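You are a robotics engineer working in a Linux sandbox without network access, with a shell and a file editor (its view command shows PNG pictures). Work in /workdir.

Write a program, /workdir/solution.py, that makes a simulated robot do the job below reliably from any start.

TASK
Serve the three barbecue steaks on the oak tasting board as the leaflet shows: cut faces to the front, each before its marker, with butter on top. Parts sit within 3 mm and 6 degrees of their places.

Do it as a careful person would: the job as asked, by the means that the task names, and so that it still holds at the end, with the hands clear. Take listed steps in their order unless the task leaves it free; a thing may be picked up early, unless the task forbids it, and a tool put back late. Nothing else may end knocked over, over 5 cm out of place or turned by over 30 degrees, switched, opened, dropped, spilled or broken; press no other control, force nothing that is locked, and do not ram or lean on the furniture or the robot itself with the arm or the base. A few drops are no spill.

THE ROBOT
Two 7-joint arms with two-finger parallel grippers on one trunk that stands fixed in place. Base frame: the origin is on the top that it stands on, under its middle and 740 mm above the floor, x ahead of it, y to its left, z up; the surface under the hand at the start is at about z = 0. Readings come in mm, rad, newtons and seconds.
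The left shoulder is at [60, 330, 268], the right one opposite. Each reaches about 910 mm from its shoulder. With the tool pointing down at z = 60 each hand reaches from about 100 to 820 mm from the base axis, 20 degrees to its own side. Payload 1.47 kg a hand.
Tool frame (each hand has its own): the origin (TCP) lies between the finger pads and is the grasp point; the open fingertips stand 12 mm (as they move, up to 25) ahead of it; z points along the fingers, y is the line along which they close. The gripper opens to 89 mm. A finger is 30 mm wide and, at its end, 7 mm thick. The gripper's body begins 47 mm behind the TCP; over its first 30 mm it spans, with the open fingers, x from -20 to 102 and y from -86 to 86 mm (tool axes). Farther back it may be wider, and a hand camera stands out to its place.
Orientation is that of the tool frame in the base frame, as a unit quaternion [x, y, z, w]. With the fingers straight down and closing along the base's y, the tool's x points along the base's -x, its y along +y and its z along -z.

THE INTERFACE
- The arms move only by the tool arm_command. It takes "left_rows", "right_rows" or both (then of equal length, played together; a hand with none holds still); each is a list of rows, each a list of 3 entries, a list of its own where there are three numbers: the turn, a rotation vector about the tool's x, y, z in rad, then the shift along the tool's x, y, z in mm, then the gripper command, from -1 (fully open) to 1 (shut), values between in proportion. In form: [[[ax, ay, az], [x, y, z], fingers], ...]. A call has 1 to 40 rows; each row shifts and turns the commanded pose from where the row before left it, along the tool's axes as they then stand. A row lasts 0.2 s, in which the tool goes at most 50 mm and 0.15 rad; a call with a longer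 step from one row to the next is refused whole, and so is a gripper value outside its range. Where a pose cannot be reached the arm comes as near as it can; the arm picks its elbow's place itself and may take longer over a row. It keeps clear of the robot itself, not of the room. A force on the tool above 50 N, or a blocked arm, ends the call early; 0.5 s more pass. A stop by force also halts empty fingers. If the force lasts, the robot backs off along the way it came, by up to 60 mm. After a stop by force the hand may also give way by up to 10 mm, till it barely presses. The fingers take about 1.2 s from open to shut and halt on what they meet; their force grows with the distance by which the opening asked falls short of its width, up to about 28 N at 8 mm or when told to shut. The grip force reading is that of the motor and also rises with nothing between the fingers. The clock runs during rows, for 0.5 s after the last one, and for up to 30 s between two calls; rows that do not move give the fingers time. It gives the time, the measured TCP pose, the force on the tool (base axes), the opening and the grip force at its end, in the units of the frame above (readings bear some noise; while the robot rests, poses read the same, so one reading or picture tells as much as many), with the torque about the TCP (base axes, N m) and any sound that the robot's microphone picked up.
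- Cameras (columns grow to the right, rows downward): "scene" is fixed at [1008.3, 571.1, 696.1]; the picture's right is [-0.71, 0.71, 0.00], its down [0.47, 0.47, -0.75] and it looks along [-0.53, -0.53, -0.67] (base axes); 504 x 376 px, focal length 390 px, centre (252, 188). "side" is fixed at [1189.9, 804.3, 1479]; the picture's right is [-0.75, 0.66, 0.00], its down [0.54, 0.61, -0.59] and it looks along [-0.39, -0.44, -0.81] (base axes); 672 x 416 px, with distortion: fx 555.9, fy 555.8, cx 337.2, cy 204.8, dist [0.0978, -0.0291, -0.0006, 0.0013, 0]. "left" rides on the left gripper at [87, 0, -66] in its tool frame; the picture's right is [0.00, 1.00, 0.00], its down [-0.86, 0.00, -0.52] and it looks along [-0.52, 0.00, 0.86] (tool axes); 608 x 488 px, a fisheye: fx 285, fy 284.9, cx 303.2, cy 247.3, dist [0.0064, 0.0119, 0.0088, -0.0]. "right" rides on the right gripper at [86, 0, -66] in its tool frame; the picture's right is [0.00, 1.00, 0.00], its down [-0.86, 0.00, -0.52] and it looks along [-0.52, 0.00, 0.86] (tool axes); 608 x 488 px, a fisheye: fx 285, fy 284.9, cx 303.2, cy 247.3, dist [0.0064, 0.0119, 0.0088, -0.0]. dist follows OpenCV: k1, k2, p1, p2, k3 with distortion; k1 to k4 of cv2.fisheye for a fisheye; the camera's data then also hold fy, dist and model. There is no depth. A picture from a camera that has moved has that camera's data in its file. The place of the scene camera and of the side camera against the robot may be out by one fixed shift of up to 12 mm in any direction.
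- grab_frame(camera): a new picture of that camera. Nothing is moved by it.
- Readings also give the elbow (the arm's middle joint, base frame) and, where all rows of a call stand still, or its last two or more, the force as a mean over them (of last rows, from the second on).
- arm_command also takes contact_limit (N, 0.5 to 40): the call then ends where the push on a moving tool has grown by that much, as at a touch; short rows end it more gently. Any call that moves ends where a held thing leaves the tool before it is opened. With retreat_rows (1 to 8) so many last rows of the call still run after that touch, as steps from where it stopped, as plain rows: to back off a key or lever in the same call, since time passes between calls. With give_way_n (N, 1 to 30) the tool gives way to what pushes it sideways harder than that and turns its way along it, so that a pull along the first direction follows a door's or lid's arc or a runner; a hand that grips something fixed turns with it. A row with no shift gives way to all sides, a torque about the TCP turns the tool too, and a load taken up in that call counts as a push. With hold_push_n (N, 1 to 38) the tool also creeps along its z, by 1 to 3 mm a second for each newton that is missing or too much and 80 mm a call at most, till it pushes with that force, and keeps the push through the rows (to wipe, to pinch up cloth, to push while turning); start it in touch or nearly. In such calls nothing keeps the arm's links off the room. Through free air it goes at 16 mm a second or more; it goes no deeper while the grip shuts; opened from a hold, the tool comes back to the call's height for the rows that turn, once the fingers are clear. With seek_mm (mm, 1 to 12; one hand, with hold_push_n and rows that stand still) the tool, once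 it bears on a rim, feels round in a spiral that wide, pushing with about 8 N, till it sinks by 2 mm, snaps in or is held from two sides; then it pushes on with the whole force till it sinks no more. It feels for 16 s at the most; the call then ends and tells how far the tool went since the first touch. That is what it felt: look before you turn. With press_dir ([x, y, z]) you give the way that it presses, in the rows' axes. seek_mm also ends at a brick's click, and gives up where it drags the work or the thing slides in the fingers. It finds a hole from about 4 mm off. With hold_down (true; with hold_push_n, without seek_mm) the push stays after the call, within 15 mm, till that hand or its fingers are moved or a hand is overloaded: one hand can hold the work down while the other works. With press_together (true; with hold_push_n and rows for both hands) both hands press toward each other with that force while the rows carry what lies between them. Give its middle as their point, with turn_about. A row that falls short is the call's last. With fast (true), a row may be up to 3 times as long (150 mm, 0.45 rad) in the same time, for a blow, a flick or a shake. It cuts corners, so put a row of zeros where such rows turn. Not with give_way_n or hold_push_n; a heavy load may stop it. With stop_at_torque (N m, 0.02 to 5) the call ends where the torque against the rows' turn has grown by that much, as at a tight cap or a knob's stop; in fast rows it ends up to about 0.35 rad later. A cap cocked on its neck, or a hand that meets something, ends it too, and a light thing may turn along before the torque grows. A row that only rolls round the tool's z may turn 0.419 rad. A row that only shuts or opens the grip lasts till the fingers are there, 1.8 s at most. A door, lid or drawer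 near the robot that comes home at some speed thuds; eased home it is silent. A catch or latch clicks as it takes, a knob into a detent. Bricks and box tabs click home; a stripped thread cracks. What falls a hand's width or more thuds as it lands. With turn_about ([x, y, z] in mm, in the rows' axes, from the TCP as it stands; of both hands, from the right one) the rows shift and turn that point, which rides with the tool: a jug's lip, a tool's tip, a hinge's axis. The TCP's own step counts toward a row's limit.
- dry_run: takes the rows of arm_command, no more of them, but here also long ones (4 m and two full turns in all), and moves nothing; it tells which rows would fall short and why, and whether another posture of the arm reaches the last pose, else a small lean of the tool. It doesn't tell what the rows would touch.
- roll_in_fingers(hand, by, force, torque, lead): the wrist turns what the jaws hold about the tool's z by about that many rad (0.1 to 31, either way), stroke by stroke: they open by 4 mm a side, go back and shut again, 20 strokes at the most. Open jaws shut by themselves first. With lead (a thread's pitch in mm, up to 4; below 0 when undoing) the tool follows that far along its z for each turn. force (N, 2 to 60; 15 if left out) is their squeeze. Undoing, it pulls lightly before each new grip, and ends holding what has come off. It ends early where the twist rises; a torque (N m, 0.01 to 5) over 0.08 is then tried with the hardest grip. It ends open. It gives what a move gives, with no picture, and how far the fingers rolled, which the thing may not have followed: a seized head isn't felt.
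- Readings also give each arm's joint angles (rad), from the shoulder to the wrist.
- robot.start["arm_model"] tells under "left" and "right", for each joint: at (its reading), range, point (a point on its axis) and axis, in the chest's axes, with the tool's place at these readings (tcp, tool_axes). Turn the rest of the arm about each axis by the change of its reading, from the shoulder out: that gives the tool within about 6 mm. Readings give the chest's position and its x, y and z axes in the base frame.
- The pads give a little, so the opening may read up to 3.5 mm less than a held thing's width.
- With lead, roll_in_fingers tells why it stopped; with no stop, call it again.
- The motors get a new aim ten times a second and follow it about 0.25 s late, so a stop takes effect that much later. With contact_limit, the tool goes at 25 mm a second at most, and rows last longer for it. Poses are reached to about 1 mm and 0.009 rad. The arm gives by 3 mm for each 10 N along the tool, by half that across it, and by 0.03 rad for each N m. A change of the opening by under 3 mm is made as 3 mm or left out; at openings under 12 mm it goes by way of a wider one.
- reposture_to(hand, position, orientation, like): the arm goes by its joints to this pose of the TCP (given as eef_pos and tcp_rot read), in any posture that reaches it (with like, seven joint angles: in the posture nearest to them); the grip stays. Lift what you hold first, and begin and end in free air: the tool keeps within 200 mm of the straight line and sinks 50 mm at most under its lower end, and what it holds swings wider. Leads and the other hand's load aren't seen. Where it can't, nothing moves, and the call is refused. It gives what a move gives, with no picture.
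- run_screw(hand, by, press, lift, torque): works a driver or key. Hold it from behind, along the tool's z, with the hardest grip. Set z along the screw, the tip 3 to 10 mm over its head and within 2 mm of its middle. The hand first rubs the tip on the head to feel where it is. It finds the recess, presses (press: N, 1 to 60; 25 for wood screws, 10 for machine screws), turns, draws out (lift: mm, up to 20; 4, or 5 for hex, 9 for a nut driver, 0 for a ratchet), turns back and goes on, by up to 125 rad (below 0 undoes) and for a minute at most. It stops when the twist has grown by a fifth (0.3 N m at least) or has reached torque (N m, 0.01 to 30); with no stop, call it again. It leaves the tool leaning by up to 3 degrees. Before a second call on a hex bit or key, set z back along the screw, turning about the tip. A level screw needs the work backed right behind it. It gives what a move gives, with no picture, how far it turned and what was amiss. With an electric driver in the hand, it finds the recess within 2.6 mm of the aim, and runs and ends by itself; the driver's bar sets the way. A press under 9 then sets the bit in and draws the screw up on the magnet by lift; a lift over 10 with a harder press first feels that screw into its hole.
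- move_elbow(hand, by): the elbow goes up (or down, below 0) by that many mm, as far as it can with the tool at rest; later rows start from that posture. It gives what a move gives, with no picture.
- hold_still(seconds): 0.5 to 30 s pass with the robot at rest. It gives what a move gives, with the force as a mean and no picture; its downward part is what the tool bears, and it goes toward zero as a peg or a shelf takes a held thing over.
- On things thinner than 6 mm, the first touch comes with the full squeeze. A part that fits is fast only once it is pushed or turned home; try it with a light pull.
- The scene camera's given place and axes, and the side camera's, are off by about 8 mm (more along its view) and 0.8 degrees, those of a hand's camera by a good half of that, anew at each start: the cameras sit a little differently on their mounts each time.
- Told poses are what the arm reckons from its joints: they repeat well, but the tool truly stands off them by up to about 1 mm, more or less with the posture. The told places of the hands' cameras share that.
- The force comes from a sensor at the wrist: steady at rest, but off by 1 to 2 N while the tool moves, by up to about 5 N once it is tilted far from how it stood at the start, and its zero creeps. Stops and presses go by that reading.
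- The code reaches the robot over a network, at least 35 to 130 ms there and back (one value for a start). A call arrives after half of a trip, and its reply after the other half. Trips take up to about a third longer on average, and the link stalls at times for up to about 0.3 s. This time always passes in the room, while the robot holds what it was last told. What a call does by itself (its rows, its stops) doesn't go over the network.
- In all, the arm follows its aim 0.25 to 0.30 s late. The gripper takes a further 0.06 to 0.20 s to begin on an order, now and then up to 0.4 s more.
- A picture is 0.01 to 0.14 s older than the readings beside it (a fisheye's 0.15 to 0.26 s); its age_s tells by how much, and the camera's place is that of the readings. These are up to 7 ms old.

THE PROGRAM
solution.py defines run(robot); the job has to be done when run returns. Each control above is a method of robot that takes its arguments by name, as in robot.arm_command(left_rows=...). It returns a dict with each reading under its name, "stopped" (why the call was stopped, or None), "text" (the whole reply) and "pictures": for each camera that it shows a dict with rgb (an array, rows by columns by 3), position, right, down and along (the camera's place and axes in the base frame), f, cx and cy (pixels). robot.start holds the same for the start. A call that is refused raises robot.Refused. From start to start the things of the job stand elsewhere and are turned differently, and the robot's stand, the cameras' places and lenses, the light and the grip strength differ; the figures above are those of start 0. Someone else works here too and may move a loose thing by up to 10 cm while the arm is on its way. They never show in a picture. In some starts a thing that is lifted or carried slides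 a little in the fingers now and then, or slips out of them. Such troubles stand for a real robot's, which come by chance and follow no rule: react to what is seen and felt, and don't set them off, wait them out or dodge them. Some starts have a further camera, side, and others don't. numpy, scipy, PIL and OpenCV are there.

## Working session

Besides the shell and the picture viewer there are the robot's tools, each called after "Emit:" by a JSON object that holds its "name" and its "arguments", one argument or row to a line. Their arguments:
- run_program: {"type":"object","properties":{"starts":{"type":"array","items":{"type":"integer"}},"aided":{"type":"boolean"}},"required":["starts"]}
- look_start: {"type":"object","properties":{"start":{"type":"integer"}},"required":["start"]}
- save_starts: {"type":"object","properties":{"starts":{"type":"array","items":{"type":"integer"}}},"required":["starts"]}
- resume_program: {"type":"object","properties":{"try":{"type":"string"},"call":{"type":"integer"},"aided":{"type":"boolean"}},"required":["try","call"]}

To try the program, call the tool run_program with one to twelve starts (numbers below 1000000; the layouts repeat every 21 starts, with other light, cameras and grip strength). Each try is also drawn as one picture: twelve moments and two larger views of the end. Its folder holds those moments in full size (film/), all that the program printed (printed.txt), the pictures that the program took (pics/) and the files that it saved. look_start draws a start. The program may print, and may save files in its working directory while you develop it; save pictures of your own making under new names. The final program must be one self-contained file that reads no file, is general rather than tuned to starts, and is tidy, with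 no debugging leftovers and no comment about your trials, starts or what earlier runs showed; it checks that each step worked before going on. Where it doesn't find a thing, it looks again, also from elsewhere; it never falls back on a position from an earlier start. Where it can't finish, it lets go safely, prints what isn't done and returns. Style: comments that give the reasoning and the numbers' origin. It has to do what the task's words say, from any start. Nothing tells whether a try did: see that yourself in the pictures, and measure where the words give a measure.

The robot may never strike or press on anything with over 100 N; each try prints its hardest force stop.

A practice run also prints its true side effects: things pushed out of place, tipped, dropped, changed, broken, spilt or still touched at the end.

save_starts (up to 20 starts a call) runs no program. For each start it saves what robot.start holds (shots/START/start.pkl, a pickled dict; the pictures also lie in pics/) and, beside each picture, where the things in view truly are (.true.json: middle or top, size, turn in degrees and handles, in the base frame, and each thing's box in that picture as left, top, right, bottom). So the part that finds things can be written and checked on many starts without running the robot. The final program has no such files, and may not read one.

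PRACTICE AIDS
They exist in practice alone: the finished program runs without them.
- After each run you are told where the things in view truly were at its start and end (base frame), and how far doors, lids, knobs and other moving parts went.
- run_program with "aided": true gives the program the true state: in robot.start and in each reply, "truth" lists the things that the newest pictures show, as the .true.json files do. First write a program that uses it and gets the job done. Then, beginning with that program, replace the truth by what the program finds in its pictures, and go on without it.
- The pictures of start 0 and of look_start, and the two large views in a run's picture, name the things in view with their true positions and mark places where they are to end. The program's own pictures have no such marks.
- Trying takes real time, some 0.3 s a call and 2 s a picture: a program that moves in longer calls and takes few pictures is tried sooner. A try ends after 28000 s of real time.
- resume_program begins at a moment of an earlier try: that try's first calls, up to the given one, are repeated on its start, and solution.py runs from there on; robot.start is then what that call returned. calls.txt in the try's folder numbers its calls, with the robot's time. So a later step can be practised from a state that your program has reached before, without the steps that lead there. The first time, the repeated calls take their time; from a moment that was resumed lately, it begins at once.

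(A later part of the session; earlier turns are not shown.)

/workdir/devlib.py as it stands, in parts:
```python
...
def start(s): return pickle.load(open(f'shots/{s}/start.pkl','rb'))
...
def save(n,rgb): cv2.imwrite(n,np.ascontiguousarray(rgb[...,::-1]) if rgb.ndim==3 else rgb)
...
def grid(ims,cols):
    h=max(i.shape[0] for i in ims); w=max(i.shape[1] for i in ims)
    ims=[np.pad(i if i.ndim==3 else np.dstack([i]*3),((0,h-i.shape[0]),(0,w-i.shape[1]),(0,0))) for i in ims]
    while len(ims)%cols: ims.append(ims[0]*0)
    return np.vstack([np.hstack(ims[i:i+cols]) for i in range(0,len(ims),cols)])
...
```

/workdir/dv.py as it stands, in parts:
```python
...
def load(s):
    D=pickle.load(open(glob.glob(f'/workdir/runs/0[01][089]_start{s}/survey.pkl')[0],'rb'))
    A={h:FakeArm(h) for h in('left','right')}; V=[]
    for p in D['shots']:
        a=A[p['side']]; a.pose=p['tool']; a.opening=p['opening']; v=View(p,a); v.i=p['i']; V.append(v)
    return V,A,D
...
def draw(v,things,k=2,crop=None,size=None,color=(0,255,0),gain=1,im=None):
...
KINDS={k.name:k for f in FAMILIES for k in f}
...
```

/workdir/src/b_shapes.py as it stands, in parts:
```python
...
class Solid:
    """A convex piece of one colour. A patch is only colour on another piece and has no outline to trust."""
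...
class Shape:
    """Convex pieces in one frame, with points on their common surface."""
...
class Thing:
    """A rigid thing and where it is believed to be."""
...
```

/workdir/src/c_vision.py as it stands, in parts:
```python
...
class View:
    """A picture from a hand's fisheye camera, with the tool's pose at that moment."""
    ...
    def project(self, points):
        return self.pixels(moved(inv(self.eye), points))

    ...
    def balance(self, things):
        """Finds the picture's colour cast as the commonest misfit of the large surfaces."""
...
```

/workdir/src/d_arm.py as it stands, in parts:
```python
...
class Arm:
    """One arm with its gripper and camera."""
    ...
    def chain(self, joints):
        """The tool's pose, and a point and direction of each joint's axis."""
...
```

View /workdir/runs/011_start0/film.png

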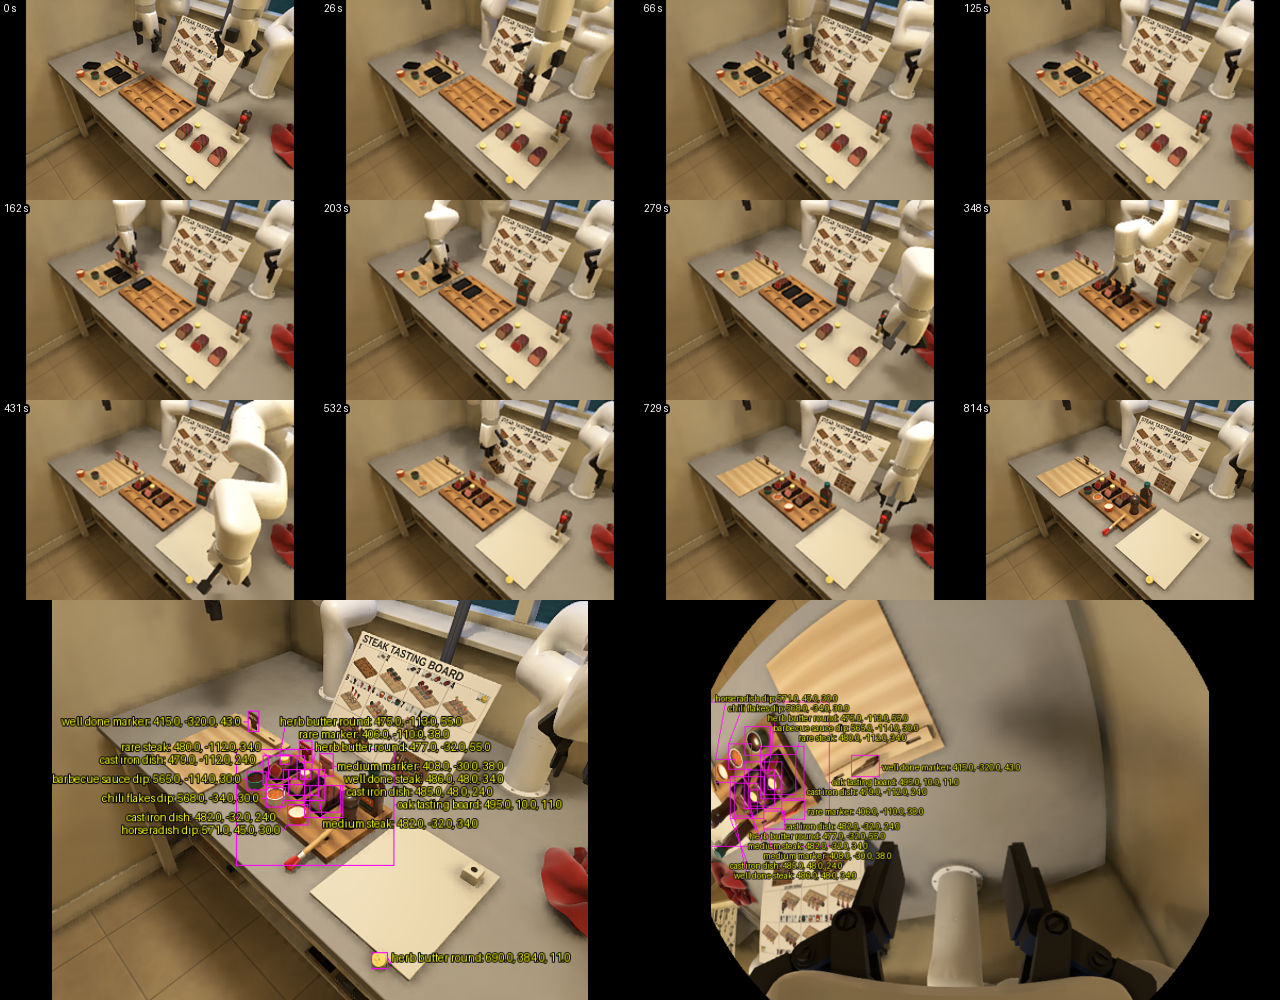

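```bash
cd /workdir; cut -c1-260 runs/011_start0/log.txt; ls runs/011_start0 runs/011_start0/film
```

```text
54 91s survey things=[table@([0.0 0.0 0.0][0.0 0.0 0.0]), board@([495.6 9.4 -0.2][-0.2 0.1 88.3]), cloth@([0.0 0.0 0.0][0.0 0.0 0.0]), leaflet@([275.8 16.4 3.2][-0.4 -0.3 85.3]), pine tray@([529.8 -320.4 -0.2][-0.1 0.1 89.8]), white tray@([530.7 319.9 0.0][0.0
61 132s inspect thing=dish@([564.8 -463.1 6.8][2.5 9.2 -152.6]) share=0.70 odds=2.43 views=[#16, #17]
64 138s grip thing=dish@([564.8 -463.1 6.8][2.5 9.2 -152.6]) miss=[0.1 -0.4 -0.5] opening=58.00 squeeze=28.10 force=[0.2 -0.2 0.3]
68 146s sight thing=dish@([481.4 -112.6 34.9][0.4 0.4 88.0]) board=0.64 dboard=([-0.4 -0.4 0.4][0.1 -0.1 -0.4]) share=0.29 dheld=([0.6 0.0 -0.1][-0.0 -0.6 0.0]) views=[#18]
71 150s put thing=dish@([479.5 -112.5 16.0][-0.1 -0.1 88.0]) miss=[0.2 -0.1] free=False at=([-0.0 0.2 -1.5][-0.2 -0.1 0.1]) force=[0.0 0.1 -2.0]
79 158s check thing=dish@([479.7 -112.5 15.8][-0.4 0.5 87.9]) share=0.75 at=([-122.2 12.1 15.3][-0.0 0.5 -0.1]) views=[#19, #20]
85 165s inspect thing=dish@([511.7 -320.6 8.7][0.0 0.0 89.7]) share=0.61 odds=1.86 views=[#21, #22]
89 172s grip thing=dish@([511.7 -320.6 8.7][0.0 0.0 89.7]) miss=[-0.0 0.2 0.4] opening=58.00 squeeze=22.80 force=[0.2 0.5 0.2]
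93 179s sight thing=dish@([482.1 -32.2 34.9][-0.1 0.3 88.0]) board=0.77 dboard=([-0.2 0.1 0.2][0.2 -0.1 -0.3]) share=0.53 dheld=([-0.6 -0.0 -0.3][-0.0 -0.1 0.0]) views=[#23]
98 185s put thing=dish@([482.2 -32.2 21.1][-0.1 0.3 88.0]) miss=[-0.1 -0.2] free=False at=([0.2 -0.1 3.9][-0.1 0.1 0.1]) force=[0.1 0.1 -2.2]
106 193s check thing=dish@([482.6 -32.2 15.9][-0.2 0.1 87.9]) share=0.81 at=([-41.8 11.7 15.4][-0.2 0.1 -0.1]) views=[#24, #25]
112 200s inspect thing=dish@([511.7 -240.6 8.5][0.0 0.0 89.7]) share=0.73 odds=1.76 views=[#26, #27]
116 207s grip thing=dish@([511.7 -240.6 8.5][0.0 0.0 89.7]) miss=[0.1 -0.1 -0.3] opening=58.00 squeeze=22.30 force=[-0.3 0.1 0.1]
120 214s sight thing=dish@([483.2 48.1 34.6][0.0 0.2 88.5]) board=0.79 dboard=([-0.3 0.2 0.6][0.2 -0.1 -0.3]) share=0.53 dheld=([-0.7 0.0 -0.7][-0.0 -0.0 -0.0]) views=[#28]
127 221s put thing=dish@([484.6 48.3 21.3][0.0 0.2 88.1]) miss=[-0.0 -0.5] free=False at=([0.7 0.3 4.0][-0.0 0.0 0.1]) force=[0.0 0.2 -2.3]
135 230s check thing=dish@([485.1 48.1 16.0][-0.2 -0.3 87.9]) share=0.80 at=([38.6 11.5 15.5][-0.4 -0.1 -0.1]) views=[#29, #30]
142 241s inspect thing=rare steak@([550.6 319.7 8.8][-0.0 0.0 90.1]) share=0.58 odds=1.49 views=[#31, #32]
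148 249s grip thing=rare steak@([550.6 319.7 8.8][-0.0 0.0 90.1]) miss=[0.1 0.2 -0.4] opening=43.20 squeeze=5.00 force=[-0.8 0.3 0.4]
152 257s sight thing=rare steak@([480.5 -112.7 47.1][0.8 1.1 88.4]) board=0.75 dboard=([-0.5 0.0 0.3][-0.0 -0.1 0.0]) share=0.48 dheld=([0.4 0.0 -0.2][-0.0 -1.4 0.0]) views=[#33]
159 265s put thing=rare steak@([480.2 -112.1 20.7][0.2 0.4 88.4]) miss=[-0.1 -0.2] free=True at=([0.5 -0.2 0.4][0.5 -0.0 0.1]) force=[-0.6 0.1 -0.8]
167 274s check thing=rare steak@([481.2 -112.1 21.1][-0.1 -2.1 88.8]) share=0.56 at=([-121.7 10.6 21.1][-1.3 -1.4 0.4]) views=[#34, #35]
173 282s inspect thing=medium steak@([550.7 399.4 8.7][-0.0 0.0 90.8]) share=0.54 odds=1.46 views=[#36, #37]
177 288s grip thing=medium steak@([550.7 399.4 8.7][-0.0 0.0 90.8]) miss=[-0.2 0.0 -0.3] opening=43.20 squeeze=5.90 force=[-0.9 0.2 0.2]
181 297s sight thing=medium steak@([482.6 -32.4 49.2][0.7 1.5 88.2]) board=0.78 dboard=([-0.1 -0.2 0.5][0.0 -0.1 0.0]) share=0.53 dheld=([0.2 0.0 -0.4][-0.0 -1.5 -0.0]) views=[#38]
188 305s put thing=medium steak@([482.0 -32.7 20.1][-0.2 0.1 88.3]) miss=[0.4 0.3] free=True at=([-0.4 0.5 -0.3][-0.0 0.1 -0.0]) force=[-0.8 0.2 -0.6]
196 314s check thing=medium steak@([482.4 -32.5 21.2][1.2 -1.6 88.6]) share=0.55 at=([-42.1 12.0 21.0][-0.1 -1.9 0.3]) views=[#39, #40]
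202 321s inspect thing=well steak@([550.6 239.5 8.9][-0.0 -0.0 89.9]) share=0.70 odds=1.23 views=[#41, #42]
206 328s grip thing=well steak@([550.6 239.5 8.9][-0.0 -0.0 89.9]) miss=[0.3 -0.1 -0.6] opening=43.20 squeeze=5.40 force=[-0.3 0.3 0.7]
210 334s sight thing=well steak@([484.1 47.9 47.2][1.0 1.0 88.3]) board=0.78 dboard=([-0.2 -0.3 0.2][0.0 -0.1 0.0]) share=0.55 dheld=([0.0 0.0 -0.0][-0.0 -1.3 0.0]) views=[#43]
217 343s put thing=well steak@([485.1 47.4 20.3][0.3 0.5 88.3]) miss=[0.2 0.3] free=True at=([-0.1 -0.1 0.3][0.5 0.0 -0.0]) force=[-0.7 0.4 -0.4]
225 352s check thing=well steak@([487.2 47.8 21.3][0.3 -1.4 87.8]) share=0.52 at=([38.3 10.0 21.2][-0.6 -1.3 -0.5]) views=[#44, #45]
231 359s inspect thing=butter@([483.0 254.0 9.0][0.0 0.0 106.9]) share=0.76 odds=2.54 views=[#46, #47]
239 368s grip thing=butter@([483.0 254.0 9.0][0.0 0.0 106.9]) miss=[-0.1 -0.3 -0.1] opening=22.40 squeeze=4.30 force=[-0.4 0.7 0.2]
243 376s sight thing=butter@([476.4 -111.5 60.8][-0.8 -0.1 43.6]) board=0.72 dboard=([-0.0 0.5 0.2][0.0 -0.2 0.1]) share=0.37 dheld=([-0.7 0.0 0.1][-0.0 0.8 0.0]) views=[#48]
246 380s put thing=butter@([474.8 -111.9 48.8][0.2 0.2 43.6]) miss=[-0.0 -0.1] free=True at=([0.2 0.1 0.3][0.2 0.1 0.2]) force=[-0.6 0.6 -0.1]
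254 388s check thing=butter@([475.4 -113.1 49.2][0.6 0.8 43.1]) share=0.81 at=([-122.9 16.4 49.0][1.1 0.2 -45.2]) views=[#49, #50]
260 396s inspect thing=butter@([661.0 226.5 8.7][0.0 0.0 113.6]) share=0.65 odds=2.42 views=[#51, #52]
266 404s grip thing=butter@([661.0 226.5 8.7][0.0 0.0 113.6]) miss=[0.5 0.5 0.2] opening=22.90 squeeze=2.90 force=[-0.5 0.6 0.5]
270 412s sight thing=butter@([478.5 -32.8 59.6][-1.9 -0.9 43.6]) board=0.75 dboard=([-0.4 -0.0 0.5][-0.1 -0.2 0.1]) share=0.30 dheld=([0.4 0.0 0.4][-0.0 1.7 0.0]) views=[#53]
277 418s put thing=butter@([477.8 -32.6 49.3][-0.3 -0.2 43.6]) miss=[-0.3 -0.1] free=True at=([0.2 -0.4 0.5][-0.2 0.1 0.2]) force=[-0.4 0.2 0.5]
285 427s check thing=butter@([477.6 -33.1 49.7][-0.8 1.8 42.9]) share=0.74 at=([-42.7 16.9 49.4][0.9 1.8 -45.5]) views=[#54, #55]
289 REPLY stopped in row 5 (left hand): the arm was blocked (upper arm on something outside); the commanded pose is now the measured one []
289 434s trouble text=the left arm was stopped: stopped in row 5 (left hand): the arm was blocked (upper arm on something outside); the commanded pose is now the measured one
293 REPLY stopped in row 5 (left hand): the arm was blocked (upper arm on something outside); the commanded pose is now the measured one []
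293 439s trouble text=the left arm was stopped: stopped in row 5 (left hand): the arm was blocked (upper arm on something outside); the commanded pose is now the measured one
297 REPLY stopped in row 5 (left hand): the arm was blocked (upper arm on something outside); the commanded pose is now the measured one []
297 444s trouble text=the left arm was stopped: stopped in row 5 (left hand): the arm was blocked (upper arm on something outside); the commanded pose is now the measured one
299 REPLY stopped in row 8 (right hand): the arm was blocked (upper arm on something outside); the commanded pose is now the measured one []
299 451s trouble text=the right arm was stopped: stopped in row 8 (right hand): the arm was blocked (upper arm on something outside); the commanded pose is now the measured one
300 REPLY stopped in row 7 (right hand): the arm was blocked; the commanded pose is now the measured one []
300 454s trouble text=the right arm was stopped: stopped in row 7 (right hand): the arm was blocked; the commanded pose is now the measured one
306 461s inspect thing=rare marker@([415.1 -240.4 11.5][0.2 -0.3 90.0]) share=0.74 odds=1.86 views=[#59, #60]
309 466s grip thing=rare marker@([415.1 -240.4 11.5][0.2 -0.3 90.0]) miss=[-0.2 0.0 -0.5] opening=3.90 squeeze=26.10 force=[-0.1 0.3 -0.2]
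313 473s sight thing=rare marker@([406.5 -109.8 34.0][0.3 0.3 -91.8]) board=0.65 dboard=([-0.3 -0.8 -0.0][0.0 -0.0 -0.3]) share=0.52 dheld=([-0.3 0.0 -0.0][-0.0 0.4 0.0]) views=[#61]
320 482s put thing=rare marker@([406.3 -109.7 6.7][0.2 -0.4 -92.3]) miss=[0.2 0.4] free=False at=([-0.1 0.1 -1.4][0.3 0.1 -0.2]) force=[0.0 0.4 0.7]
328 491s check thing=rare marker@([406.3 -110.1 7.0][0.2 0.4 -91.9]) share=0.71 at=([-121.9 85.8 6.6][1.0 0.1 -179.9]) views=[#62, #63]
334 501s inspect thing=medium marker@([414.6 -399.9 11.9][0.1 0.0 89.9]) share=0.74 odds=2.16 views=[#64, #65]
337 507s grip thing=medium marker@([414.6 -399.9 11.9][0.1 0.0 89.9]) miss=[0.1 0.1 -0.0] opening=3.90 squeeze=25.90 force=[-0.3 0.3 -0.2]
341 517s sight thing=medium marker@([407.4 -29.8 33.8][0.2 -0.1 -91.6]) board=0.66 dboard=([-0.8 -0.2 0.1][-0.1 0.0 -0.4]) share=0.61 dheld=([0.4 0.0 0.0][-0.0 0.3 0.0]) views=[#66]
344 523s put thing=medium marker@([408.3 -30.1 6.8][-0.4 0.1 -92.1]) miss=[0.2 -0.1] free=False at=([-0.2 -0.0 -1.2][-0.4 -0.0 -0.0]) force=[-0.2 0.4 0.5]
352 532s check thing=medium marker@([408.9 -30.1 7.5][0.3 -0.1 -91.8]) share=0.65 at=([-42.3 85.8 7.0][0.6 -0.5 -179.8]) views=[#67, #68]
353 REPLY stopped in row 10 (right hand): the arm was blocked (upper arm on something outside); the commanded pose is now the measured one []
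353 536s trouble text=the right arm was stopped: stopped in row 10 (right hand): the arm was blocked (upper arm on something outside); the commanded pose is now the measured one
354 REPLY stopped in row 3 (right hand): the arm was blocked (upper arm on something outside); the commanded pose is now the measured one []
354 537s trouble text=the right arm was stopped: stopped in row 3 (right hand): the arm was blocked (upper arm on something outside); the commanded pose is now the measured one
355 REPLY stopped in row 2 (right hand): the arm was blocked (upper arm on something outside); the commanded pose is now the measured one []
355 539s trouble text=the right arm was stopped: stopped in row 2 (right hand): the arm was blocked (upper arm on something outside); the commanded pose is now the measured one
361 547s inspect thing=barbecue dip@([609.5 -346.9 8.7][-0.0 0.0 63.5]) share=0.55 odds=0.71 views=[#69, #70]
374 561s grip thing=barbecue dip@([609.5 -346.9 8.7][-0.0 0.0 63.5]) miss=[-0.1 0.6 -0.1] opening=43.70 squeeze=24.70 force=[-0.1 0.4 0.0]
378 568s sight thing=barbecue dip@([566.3 -114.3 34.1][-0.2 0.6 118.1]) board=0.67 dboard=([-0.0 0.1 0.1][0.1 -0.1 -0.3]) share=0.50 dheld=([0.4 0.0 -0.5][-0.0 -0.4 -0.0]) views=[#71]
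385 576s put thing=barbecue dip@([565.2 -115.0 14.3][-0.4 0.0 118.1]) miss=[-0.1 -0.2] free=False at=([0.1 -0.1 1.3][-0.3 0.2 0.1]) force=[0.4 0.4 0.0]
393 585s check thing=barbecue dip@([564.4 -114.9 13.9][1.2 0.2 117.0]) share=0.56 at=([-121.7 -73.2 13.8][0.8 -0.7 29.1]) views=[#72, #73]
399 592s inspect thing=chili dip@([624.4 -241.0 8.5][-0.0 0.0 10.3]) share=0.49 odds=1.08 views=[#74, #75]
408 602s grip thing=chili dip@([624.4 -241.0 8.5][-0.0 0.0 10.3]) miss=[-0.0 -0.1 0.0] opening=43.20 squeeze=22.30 force=[-0.1 0.3 -0.1]
412 610s sight thing=chili dip@([569.4 -34.8 34.1][-0.1 0.6 118.2]) board=0.67 dboard=([-0.1 -0.0 0.4][0.0 -0.1 -0.2]) share=0.52 dheld=([0.8 0.0 -0.6][-0.0 -0.4 -0.0]) views=[#76]
419 618s put thing=chili dip@([568.7 -34.9 14.2][-0.2 0.1 118.2]) miss=[-0.5 0.4] free=False at=([0.0 -0.5 0.9][-0.0 0.1 0.1]) force=[0.0 0.2 0.0]
427 626s check thing=chili dip@([568.7 -35.3 14.5][-0.1 0.5 117.9]) share=0.61 at=([-41.5 -74.6 14.2][0.3 0.3 29.9]) views=[#77, #78]
433 634s inspect thing=horseradish dip@([657.5 -419.7 8.9][-0.0 0.0 77.0]) share=0.56 odds=1.55 views=[#79, #80]
441 644s grip thing=horseradish dip@([657.5 -419.7 8.9][-0.0 0.0 77.0]) miss=[0.5 -0.3 0.8] opening=43.70 squeeze=21.90 force=[-0.3 0.4 -0.1]
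445 653s sight thing=horseradish dip@([572.8 45.6 34.3][-0.2 0.8 118.0]) board=0.65 dboard=([-0.2 0.2 0.8][0.2 -0.1 -0.2]) share=0.44 dheld=([0.6 0.0 -0.7][-0.0 -0.5 -0.0]) views=[#81]
452 661s put thing=horseradish dip@([571.2 44.5 14.9][0.2 0.2 118.0]) miss=[0.4 -0.4] free=False at=([-0.5 -0.3 1.5][0.1 -0.1 -0.1]) force=[0.1 0.6 -0.2]
460 670s check thing=horseradish dip@([571.9 43.9 14.8][-3.4 -1.4 117.9]) share=0.59 at=([37.7 -75.5 14.8][-3.1 0.9 30.0]) views=[#82, #83]
467 683s inspect thing=bottle@([346.5 172.2 -0.0][-0.0 0.0 -82.2]) share=0.31 odds=1.06 views=[#84, #85]
475 694s grip thing=bottle@([346.5 172.2 -0.0][-0.0 0.0 -82.2]) miss=[1.0 -0.2 -0.8] opening=32.00 squeeze=27.00 force=[0.2 0.0 0.4]
479 700s sight thing=bottle@([427.3 138.5 34.3][1.4 -1.4 88.4]) board=0.65 dboard=([0.5 -0.1 0.3][-0.1 -0.1 -0.0]) share=0.29 dheld=([0.8 0.0 0.0][0.0 -1.9 -0.0]) views=[#86]
485 708s put thing=bottle@([427.3 136.6 8.7][-0.1 -0.3 88.4]) miss=[-0.2 -0.0] free=False at=([0.5 0.3 -3.0][-0.1 -0.2 0.1]) force=[-0.6 0.4 -2.1]
493 717s check thing=bottle@([427.6 133.6 4.9][-0.7 0.4 90.8]) share=0.52 at=([122.6 72.3 5.3][-0.2 0.5 2.5]) views=[#87, #88]
499 727s inspect thing=mill@([358.2 386.9 -0.0][-0.0 0.0 -136.9]) share=0.49 odds=1.14 views=[#89, #90]
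512 741s grip thing=mill@([358.2 386.9 -0.0][-0.0 0.0 -136.9]) miss=[0.1 0.8 0.4] opening=38.00 squeeze=20.80 force=[-0.7 0.3 0.7]
516 748s sight thing=mill@([499.9 132.1 33.9][-0.9 -0.4 73.1]) board=0.64 dboard=([-0.4 -0.7 0.6][0.0 0.1 0.2]) share=0.21 dheld=([0.1 0.0 -0.1][0.0 1.1 -0.0]) views=[#91]
523 755s put thing=mill@([500.4 133.4 21.2][-0.6 0.2 73.1]) miss=[-0.7 -0.3] free=False at=([0.6 -0.6 9.5][-0.2 0.1 -0.4]) force=[-0.2 -0.1 0.2]
531 764s check thing=mill@([502.4 133.5 7.3][-0.7 -1.6 74.1]) share=0.39 at=([124.4 -2.0 7.8][-1.3 -0.7 -14.2]) views=[#92, #93]
537 771s inspect thing=brush@([425.7 400.1 8.5][0.1 0.2 -107.7]) share=0.63 odds=2.01 views=[#94, #95]
545 781s grip thing=brush@([425.7 400.1 8.5][0.1 0.2 -107.7]) miss=[-0.7 -0.4 -0.4] opening=22.90 squeeze=28.40 force=[0.2 0.2 0.6]
549 789s sight thing=brush@([572.5 130.0 33.7][-3.0 -2.0 73.4]) board=0.69 dboard=([-0.6 -0.2 0.1][-0.1 0.0 0.1]) share=0.39 dheld=([-1.5 0.0 0.2][-0.0 3.3 0.0]) views=[#96]
552 791s sight thing=brush@([563.9 132.8 34.0][1.8 1.1 73.5]) board=0.68 dboard=([-0.6 -0.8 -0.3][-0.1 -0.0 0.1]) share=0.36 dheld=([0.2 0.0 0.2][-0.0 -2.3 0.0]) views=[#97]
555 793s sight thing=brush@([572.9 129.5 33.7][-2.6 -1.8 73.5]) board=0.70 dboard=([-0.6 -0.5 -0.2][-0.1 -0.0 0.2]) share=0.40 dheld=([-0.6 0.0 0.2][-0.0 2.5 0.0]) views=[#98]
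563 801s put thing=brush@([567.8 130.7 19.0][-0.3 -0.3 73.5]) miss=[-0.3 -0.4] free=False at=([-0.1 -0.5 19.5][-0.2 -0.1 0.0]) force=[0.1 0.0 0.9]
571 810s check thing=brush@([569.0 134.2 -1.1][-0.1 -4.5 73.5]) share=0.10 at=([127.1 -69.1 -0.4][-2.8 -3.1 -14.9]) views=[#99, #100]
runs/011_start0:
calls.pkl
calls.txt
events.pkl
film
film.png
log.txt
pics
printed.txt
solution.py
start.pkl
views.pkl

runs/011_start0/film:
00_0s.png
01_26s.png
02_66s.png
03_125s.png
04_162s.png
05_203s.png
06_279s.png
07_348s.png
08_431s.png
09_532s.png
10_729s.png
11_814s.png
```

```bash
cd /workdir; cat > rd.py <<'E'
import pickle,numpy as np,glob
np.set_printoptions(precision=2,suppress=True,linewidth=220)
def many(p):
    o=[]
    with open(p,'rb') as f:
        while True:
            try:o.append(pickle.load(f))
            except EOFError: return o
E
python - <<'E'
from rd import *
C=many('runs/011_start0/calls.pkl')
for i,(n,kw,r) in enumerate(C,1):
    for h in('left','right'):
        if h+'_rows' in kw and (len(kw[h+'_rows'])>8 or r['stopped'] and 'contact_limit' not in kw) or n=='reposture_to' and kw['hand']==h:
            print(i,h[0],n[:3],np.array(r[h+'_eef_pos']).round(),np.array(r[h+'_joint angles']),np.array(r[h+'_elbow']).round(),'STOP' if r['stopped'] and 'contact_limit' not in kw else '')
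E
```

```text
2 l rep [400. 470. 320.] [-0.39 -0.38 -0.    2.15 -0.    1.37 -0.  ] [  5. 308. 560.] 
4 r rep [ 400. -471.  319.] [-0.38 -0.38 -0.01  2.15  0.    1.37  0.  ] [   5. -308.  560.] 
5 l arm [500. 474. 283.] [-0.46 -0.05  0.14  1.94  0.01  1.26  1.25] [ 97. 340. 563.] 
8 l arm [534. 431. 284.] [-0.37  0.02  0.17  1.85 -0.01  1.27 -0.2 ] [117. 343. 560.] 
14 l arm [500. 307. 284.] [-0.04 -0.13  0.09  2.02  0.01  1.25 -1.52] [ 75. 326. 565.] 
17 l arm [400. 471. 320.] [-0.45 -0.38  0.04  2.15  0.02  1.36 -0.02] [  6. 302. 559.] 
18 r arm [ 500. -473.  285.] [-0.46 -0.05  0.14  1.94  0.    1.26  1.25] [  96. -339.  563.] 
21 r arm [ 534. -429.  284.] [-0.37  0.02  0.16  1.86 -0.01  1.26 -0.21] [ 116. -342.  560.] 
27 r arm [ 500. -307.  284.] [-0.04 -0.13  0.09  2.02  0.01  1.25 -1.53] [  75. -326.  565.] 
30 r arm [538.   1. 243.] [ 0.29  0.4   0.39  1.51 -0.15  1.27 -2.13] [ 205. -265.  520.] 
33 r arm [485. -80. 224.] [ 0.19 -0.03  0.26  2.14  0.27  0.89 -1.06] [  99. -308.  562.] 
36 r arm [541.   6. 269.] [0.44 0.62 0.16 1.05 0.07 1.68 0.72] [ 248. -231.  476.] 
39 r arm [503.  44. 244.] [ 0.74  0.37 -0.04  1.52  0.01  1.25  2.22] [ 175. -228.  523.] 
42 r arm [ 400. -471.  320.] [ 0.37 -0.48 -0.61  2.14 -0.27  1.41  0.26] [ -19. -393.  548.] 
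43 l arm [537.  22. 245.] [ 0.24  0.35  0.41  1.57 -0.14  1.25 -2.14] [197. 276. 527.] 
46 l arm [483. 101. 224.] [ 0.13 -0.07  0.28  2.19  0.29  0.88 -1.08] [ 86. 312. 564.] 
49 l arm [541.  17. 269.] [0.37 0.56 0.21 1.16 0.06 1.63 0.73] [241. 248. 490.] 
52 l arm [505. -23. 244.] [ 0.65  0.33  0.02  1.57 -0.01  1.24  2.24] [173. 242. 529.] 
55 l arm [400. 471. 321.] [ 0.27 -0.45 -0.53  2.14 -0.22  1.4   0.21] [-16. 379. 552.] 
56 r arm [ 617. -383.  125.] [ 0.39  0.49 -0.61  1.78  0.48  1.02  0.65] [ 235. -292.  506.] 
66 r arm [ 481. -113.   64.] [ 0.83  0.29 -0.36  2.22  0.16  0.65  0.4 ] [ 161. -246.  535.] 
71 r arm [ 479. -112.   46.] [ 0.83  0.32 -0.34  2.24  0.18  0.59  0.39] [ 167. -239.  530.] 
91 r arm [483. -32.  63.] [ 0.95  0.41 -0.36  2.04  0.21  0.73  0.5 ] [ 169. -208.  516.] 
98 r arm [483. -32.  50.] [ 0.94  0.44 -0.34  2.04  0.23  0.7   0.49] [ 174. -203.  512.] 
118 r arm [484.  48.  64.] [ 1.02  0.56 -0.33  1.81  0.24  0.82  0.6 ] [ 177. -171.  491.] 
127 r arm [485.  48.  50.] [ 1.01  0.58 -0.33  1.81  0.25  0.79  0.6 ] [ 182. -166.  485.] 
136 r arm [ 399. -470.  319.] [ 0.68 -0.61 -0.8   2.13 -0.43  1.48  0.41] [ -24. -446.  529.] 
150 l arm [ 480. -112.   86.] [ 1.02  0.64 -0.26  1.59  0.19  0.93  0.67] [184. 154. 474.] 
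159 l arm [ 480. -112.   60.] [ 1.05  0.67 -0.28  1.62  0.21  0.86  0.66] [184. 145. 466.] 
168 l arm [503. 484. 140.] [ 0.55  0.17 -0.91  2.18  0.18  0.86 -0.47] [152. 322. 551.] 
176 l arm [550. 400.  48.] [ 0.52  0.46 -0.67  2.13  0.44  0.69 -0.44] [221. 276. 512.] 
179 l arm [482. -32.  87.] [ 1.17  0.5  -0.51  1.86  0.33  0.84  0.46] [155. 173. 502.] 
188 l arm [481. -32.  59.] [ 1.17  0.54 -0.49  1.9   0.34  0.75  0.46] [158. 164. 495.] 
197 l arm [501. 326. 138.] [ 0.87  0.04 -0.86  2.29  0.04  0.82 -0.03] [120. 321. 559.] 
208 l arm [485.  48.  87.] [ 1.16  0.39 -0.6   2.06  0.3   0.78  0.34] [148. 204. 523.] 
217 l arm [485.  48.  60.] [ 1.13  0.43 -0.56  2.08  0.35  0.7   0.32] [155. 194. 515.] 
234 l arm [483. 255.  36.] [ 0.97  0.32 -0.77  2.38  0.41  0.56 -0.36] [162. 245. 534.] 
241 l arm [ 477. -112.   89.] [ 1.2   0.67 -0.49  1.59  0.36  0.97 -0.22] [162. 136. 469.] 
255 l arm [622. 317. 126.] [ 0.7   0.55 -0.8   1.78  0.46  1.   -0.38] [225. 239. 498.] 
263 l arm [661. 227.  36.] [ 0.68  0.83 -0.65  1.58  0.59  0.93 -0.29] [270. 202. 435.] 
268 l arm [478. -33.  87.] [ 1.2   0.51 -0.55  1.87  0.34  0.85 -0.33] [151. 170. 502.] 
286 l arm [653. 473. 127.] [ 0.24  0.9  -0.78  1.19  0.52  1.47 -0.56] [315. 307. 420.] 
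289 l arm [691. 394.  88.] [ 0.26  1.03 -0.69  1.03  0.55  1.47 -0.41] [331. 293. 385.] STOP
293 l arm [691. 397.  89.] [ 0.23  1.01 -0.65  1.03  0.51  1.46 -0.4 ] [331. 298. 388.] STOP
297 l arm [694. 391.  84.] [ 0.22  1.01 -0.61  1.02  0.48  1.44 -0.38] [331. 299. 387.] STOP
298 l arm [400. 471. 320.] [ 0.55 -0.55 -0.73  2.13 -0.36  1.44  0.34] [-22. 422. 539.] 
299 r arm [ 385. -402.  262.] [ 0.83 -0.74 -0.8   2.36 -0.53  1.41 -0.02] [ -28. -483.  508.] STOP
300 r arm [ 375. -355.  226.] [ 0.96 -0.81 -0.83  2.48 -0.59  1.35 -0.29] [ -16. -505.  496.] STOP
311 r arm [ 406. -110.  102.] [ 2.17 -0.36 -1.6   2.41 -0.52  0.79 -0.59] [ 163. -388.  541.] 
320 r arm [ 406. -109.   75.] [ 2.34 -0.37 -1.78  2.43 -0.58  0.72 -0.53] [ 178. -379.  537.] 
329 r arm [ 501. -350.  168.] [ 0.96 -0.02 -1.01  2.23 -0.01  0.94  1.54] [ 109. -337.  562.] 
339 r arm [407. -30. 101.] [ 2.71 -0.39 -1.96  2.23 -0.5   0.83 -0.46] [ 198. -340.  532.] 
344 r arm [409. -30.  74.] [ 2.81 -0.45 -2.07  2.23 -0.57  0.79 -0.41] [ 216. -335.  522.] 
353 r arm [ 328. -317.  167.] [ 1.14 -1.15 -0.95  2.72 -0.84  1.41 -0.77] [  -9. -580.  415.] STOP
354 r arm [ 328. -322.  167.] [ 1.13 -1.15 -0.95  2.72 -0.84  1.42 -0.79] [ -12. -579.  415.] STOP
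355 r arm [ 327. -324.  166.] [ 1.12 -1.15 -0.95  2.72 -0.84  1.43 -0.8 ] [ -12. -578.  415.] STOP
356 r arm [ 553. -266.  136.] [ 2.15 -0.52 -1.9   2.04 -0.59  1.    0.46] [ 189. -438.  513.] 
376 r arm [ 566. -114.   71.] [ 2.66 -0.8  -2.08  1.84 -0.83  1.03  0.44] [ 284. -395.  453.] 
385 r arm [ 565. -115.   51.] [ 2.67 -0.83 -2.11  1.86 -0.87  0.98  0.46] [ 289. -396.  446.] 
410 r arm [568. -35.  71.] [ 2.88 -0.91 -2.1   1.66 -0.87  1.11  0.54] [ 310. -350.  428.] 
419 r arm [568. -35.  51.] [ 2.89 -0.92 -2.14  1.68 -0.88  1.05  0.55] [ 313. -349.  423.] 
428 r arm [ 624. -327.  136.] [ 2.3  -0.7  -2.08  1.73 -0.67  1.13  0.63] [ 232. -455.  476.] 
435 r arm [ 657. -420.   46.] [ 2.31 -0.92 -2.24  1.59 -0.8   1.04  0.53] [ 261. -489.  420.] 
443 r arm [573.  46.  70.] [ 3.06 -1.15 -1.96  1.38 -1.07  1.31  0.66] [ 338. -303.  370.] 
452 r arm [571.  44.  51.] [ 3.05 -1.17 -1.98  1.41 -1.09  1.27  0.67] [ 341. -308.  364.] 
461 r arm [ 398. -469.  321.] [ 1.34 -1.23 -0.89  2.05 -0.91  1.95  0.9 ] [  39. -598.  396.] 
462 l arm [421. 239. 225.] [ 1.19 -0.49 -0.83  2.35 -0.39  1.17 -0.79] [ 56. 443. 543.] 
469 l arm [346. 173. 101.] [ 1.25 -0.36 -0.79  2.71 -0.38  0.73 -0.65] [ 74. 406. 555.] 
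477 l arm [427. 136. 136.] [ 1.44 -0.08 -0.95  2.38 -0.09  0.81 -1.04] [103. 329. 563.] 
485 l arm [427. 137. 110.] [ 1.44 -0.02 -0.96  2.43  0.02  0.7  -1.14] [106. 311. 562.] 
494 l arm [288. 457. 196.] [ 0.27 -0.93 -0.67  2.72 -0.55  1.29  0.24] [-135.  418.  475.] 
514 l arm [499. 133. 140.] [ 0.97  0.17 -0.57  2.13  0.13  0.87  0.04] [136. 268. 549.] 
523 l arm [500. 134. 128.] [ 0.96  0.21 -0.56  2.13  0.15  0.86  0.01] [142. 262. 546.] 
532 l arm [358. 472. 234.] [ 0.43 -0.67 -0.73  2.45 -0.45  1.26  0.18] [-62. 424. 523.] 
547 l arm [567. 132. 169.] [ 0.88  0.35 -0.58  1.82  0.22  1.03 -0.07] [173. 238. 528.] 
563 l arm [569. 130. 155.] [ 0.85  0.42 -0.55  1.76  0.25  1.09 -0.08] [187. 228. 517.] 
572 l arm [400. 470. 321.] [ 0.52 -0.53 -0.71  2.13 -0.34  1.44  0.32] [-21. 416. 541.] 
```

View /workdir/start0/pics/000_side.png

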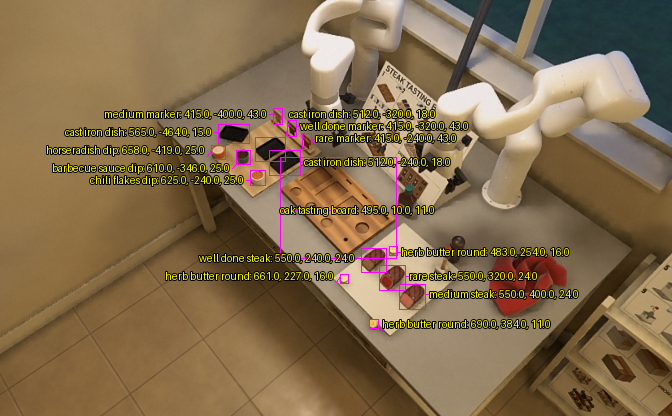

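```bash
cd /workdir; ls shots | head -30; ls shots/1/pics; python - <<'E'
import cv2,numpy as np,glob
ims=[]
for s in range(21):
    f=sorted(glob.glob(f'shots/{s}/pics/*scene.png'))
    if not f: continue
    im=cv2.imread(f[0]); im=cv2.resize(im,(300,224),interpolation=cv2.INTER_AREA); cv2.putText(im,str(s),(3,15),0,.6,(0,255,255),2); ims.append(im)
while len(ims)%5: ims.append(ims[0]*0)
cv2.imwrite('v/rooms1.png',np.vstack([np.hstack(ims[i:i+5]) for i in range(0,len(ims),5)]))
E
```

```text
0
1
10
11
12
13
14
15
16
17
18
19
2
20
3
4
5
6
7
8
9
000_left.json
000_left.png
000_left.true.json
000_right.json
000_right.png
000_right.true.json
000_scene.json
000_scene.png
000_scene.true.json
000_side.json
000_side.png
000_side.true.json
```

View /workdir/v/rooms1.png

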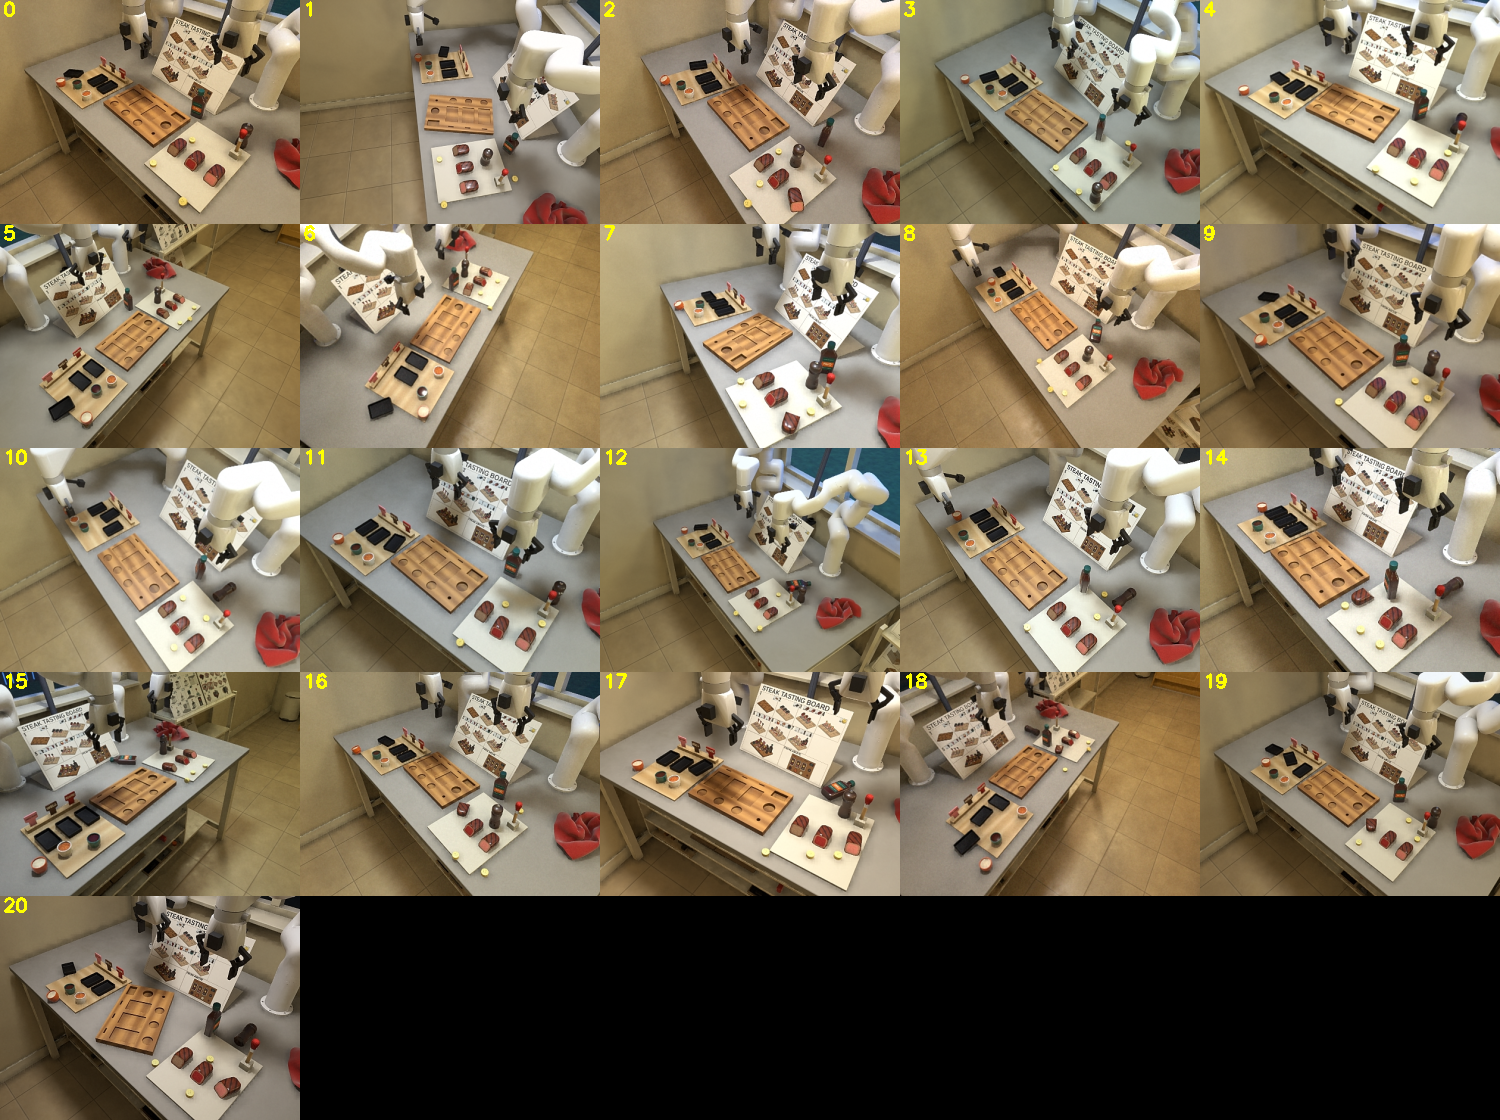

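```bash
cd /workdir; cat >> rd.py <<'E'
exec(open('/workdir/dv.py').read())
class Rob:
    def __init__(s,start): s.start=start
class Run:
    def __init__(s,d):
        s.d=d=glob.glob(f'/workdir/runs/{d}*')[0]; s.start=pickle.load(open(d+'/start.pkl','rb')); s.C=many(d+'/calls.pkl'); s.P=many(d+'/views.pkl'); s.E=many(d+'/events.pkl')
        s.arms={h:Arm(Rob(s.start),h) for h in('left','right')}
        for h in s.arms: s.arms[h].mount=s.E[-1]['state']['mounts'][h]
    def things(s,state): return [Thing(n,KINDS[n] if c is None else Shape([Solid(n,c)]),p) for n,p,c in state['things']]
    def view(s,i,bal=True):
        p=dict(s.P[i]); p['rgb']=cv2.imdecode(p['png'],1); a=s.arms[p['side']]; a.pose=p['tool']; a.opening=p['opening']; v=View(p,a); v.T=s.things(p['state']); v.call=p['call']
        if bal: v.balance(v.T)
        return v
E
python - <<'E'
from rd import *
R=Run('011_start0')
ims=[]
for i in (1,2,5,6,8,11,12,15):
    v=R.view(i); r=R.C[v.call-1][2]
    if 'left_joint angles' not in r: r=R.C[v.call-2][2]
    im=draw(v,[t for t in R.things(R.E[0]['state']) if t.name=='leaflet'],1,gain=1.3)
    for h,a in R.arms.items():
        _,P,A=a.chain(np.array(r[h+'_joint angles']))
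        for p,q in zip(P[:-1],P[1:]):
            cv2.polylines(im,[np.int32(v.project(np.linspace(p,q,10)))],False,(255,0,0),1)
    ims.append(im)
save(grid(ims,4),'v/arm1.png') if 0 else cv2.imwrite('v/arm1.png',np.vstack([np.hstack(ims[:4]),np.hstack(ims[4:])])[...,::-1])
a=R.arms['left']; print(a.model)
E
```

```text
{'at': array([ 0.86, -0.66, -0.52,  2.34, -0.31,  1.41, -2.65]), 'range': array([[-3.05,  3.05],
       [-2.02,  2.06],
       [-3.05,  3.05],
       [-0.05,  3.16],
       [-3.05,  3.05],
       [-1.66,  3.11],
       [-3.05,  3.05]]), 'point': array([[ 60. , 330. ,   0. ],
       [ 60. , 330. ,   0. ],
       [-57.1, 467.4, 230.8],
       [-14. , 456.9, 258.9],
       [305.1, 311.4, 277.4],
       [305.1, 311.4, 277.4],
       [372. , 275.3, 180.4]]), 'axis': array([[ 0.  ,  0.  , -1.  ],
       [ 0.76,  0.65,  0.  ],
       [ 0.4 , -0.47, -0.79],
       [ 0.41,  0.86, -0.3 ],
       [-0.87,  0.47,  0.16],
       [ 0.48,  0.88,  0.  ],
       [-0.  ,  0.  ,  1.  ]]), 'slides': array([0., 0., 0., 0., 0., 0., 0.]), 'tcp': array([372.1, 275.3,  30.7]), 'tool_axes': array([[-1., -0., -0.],
       [-0.,  1.,  0.],
       [ 0.,  0., -1.]])}
```

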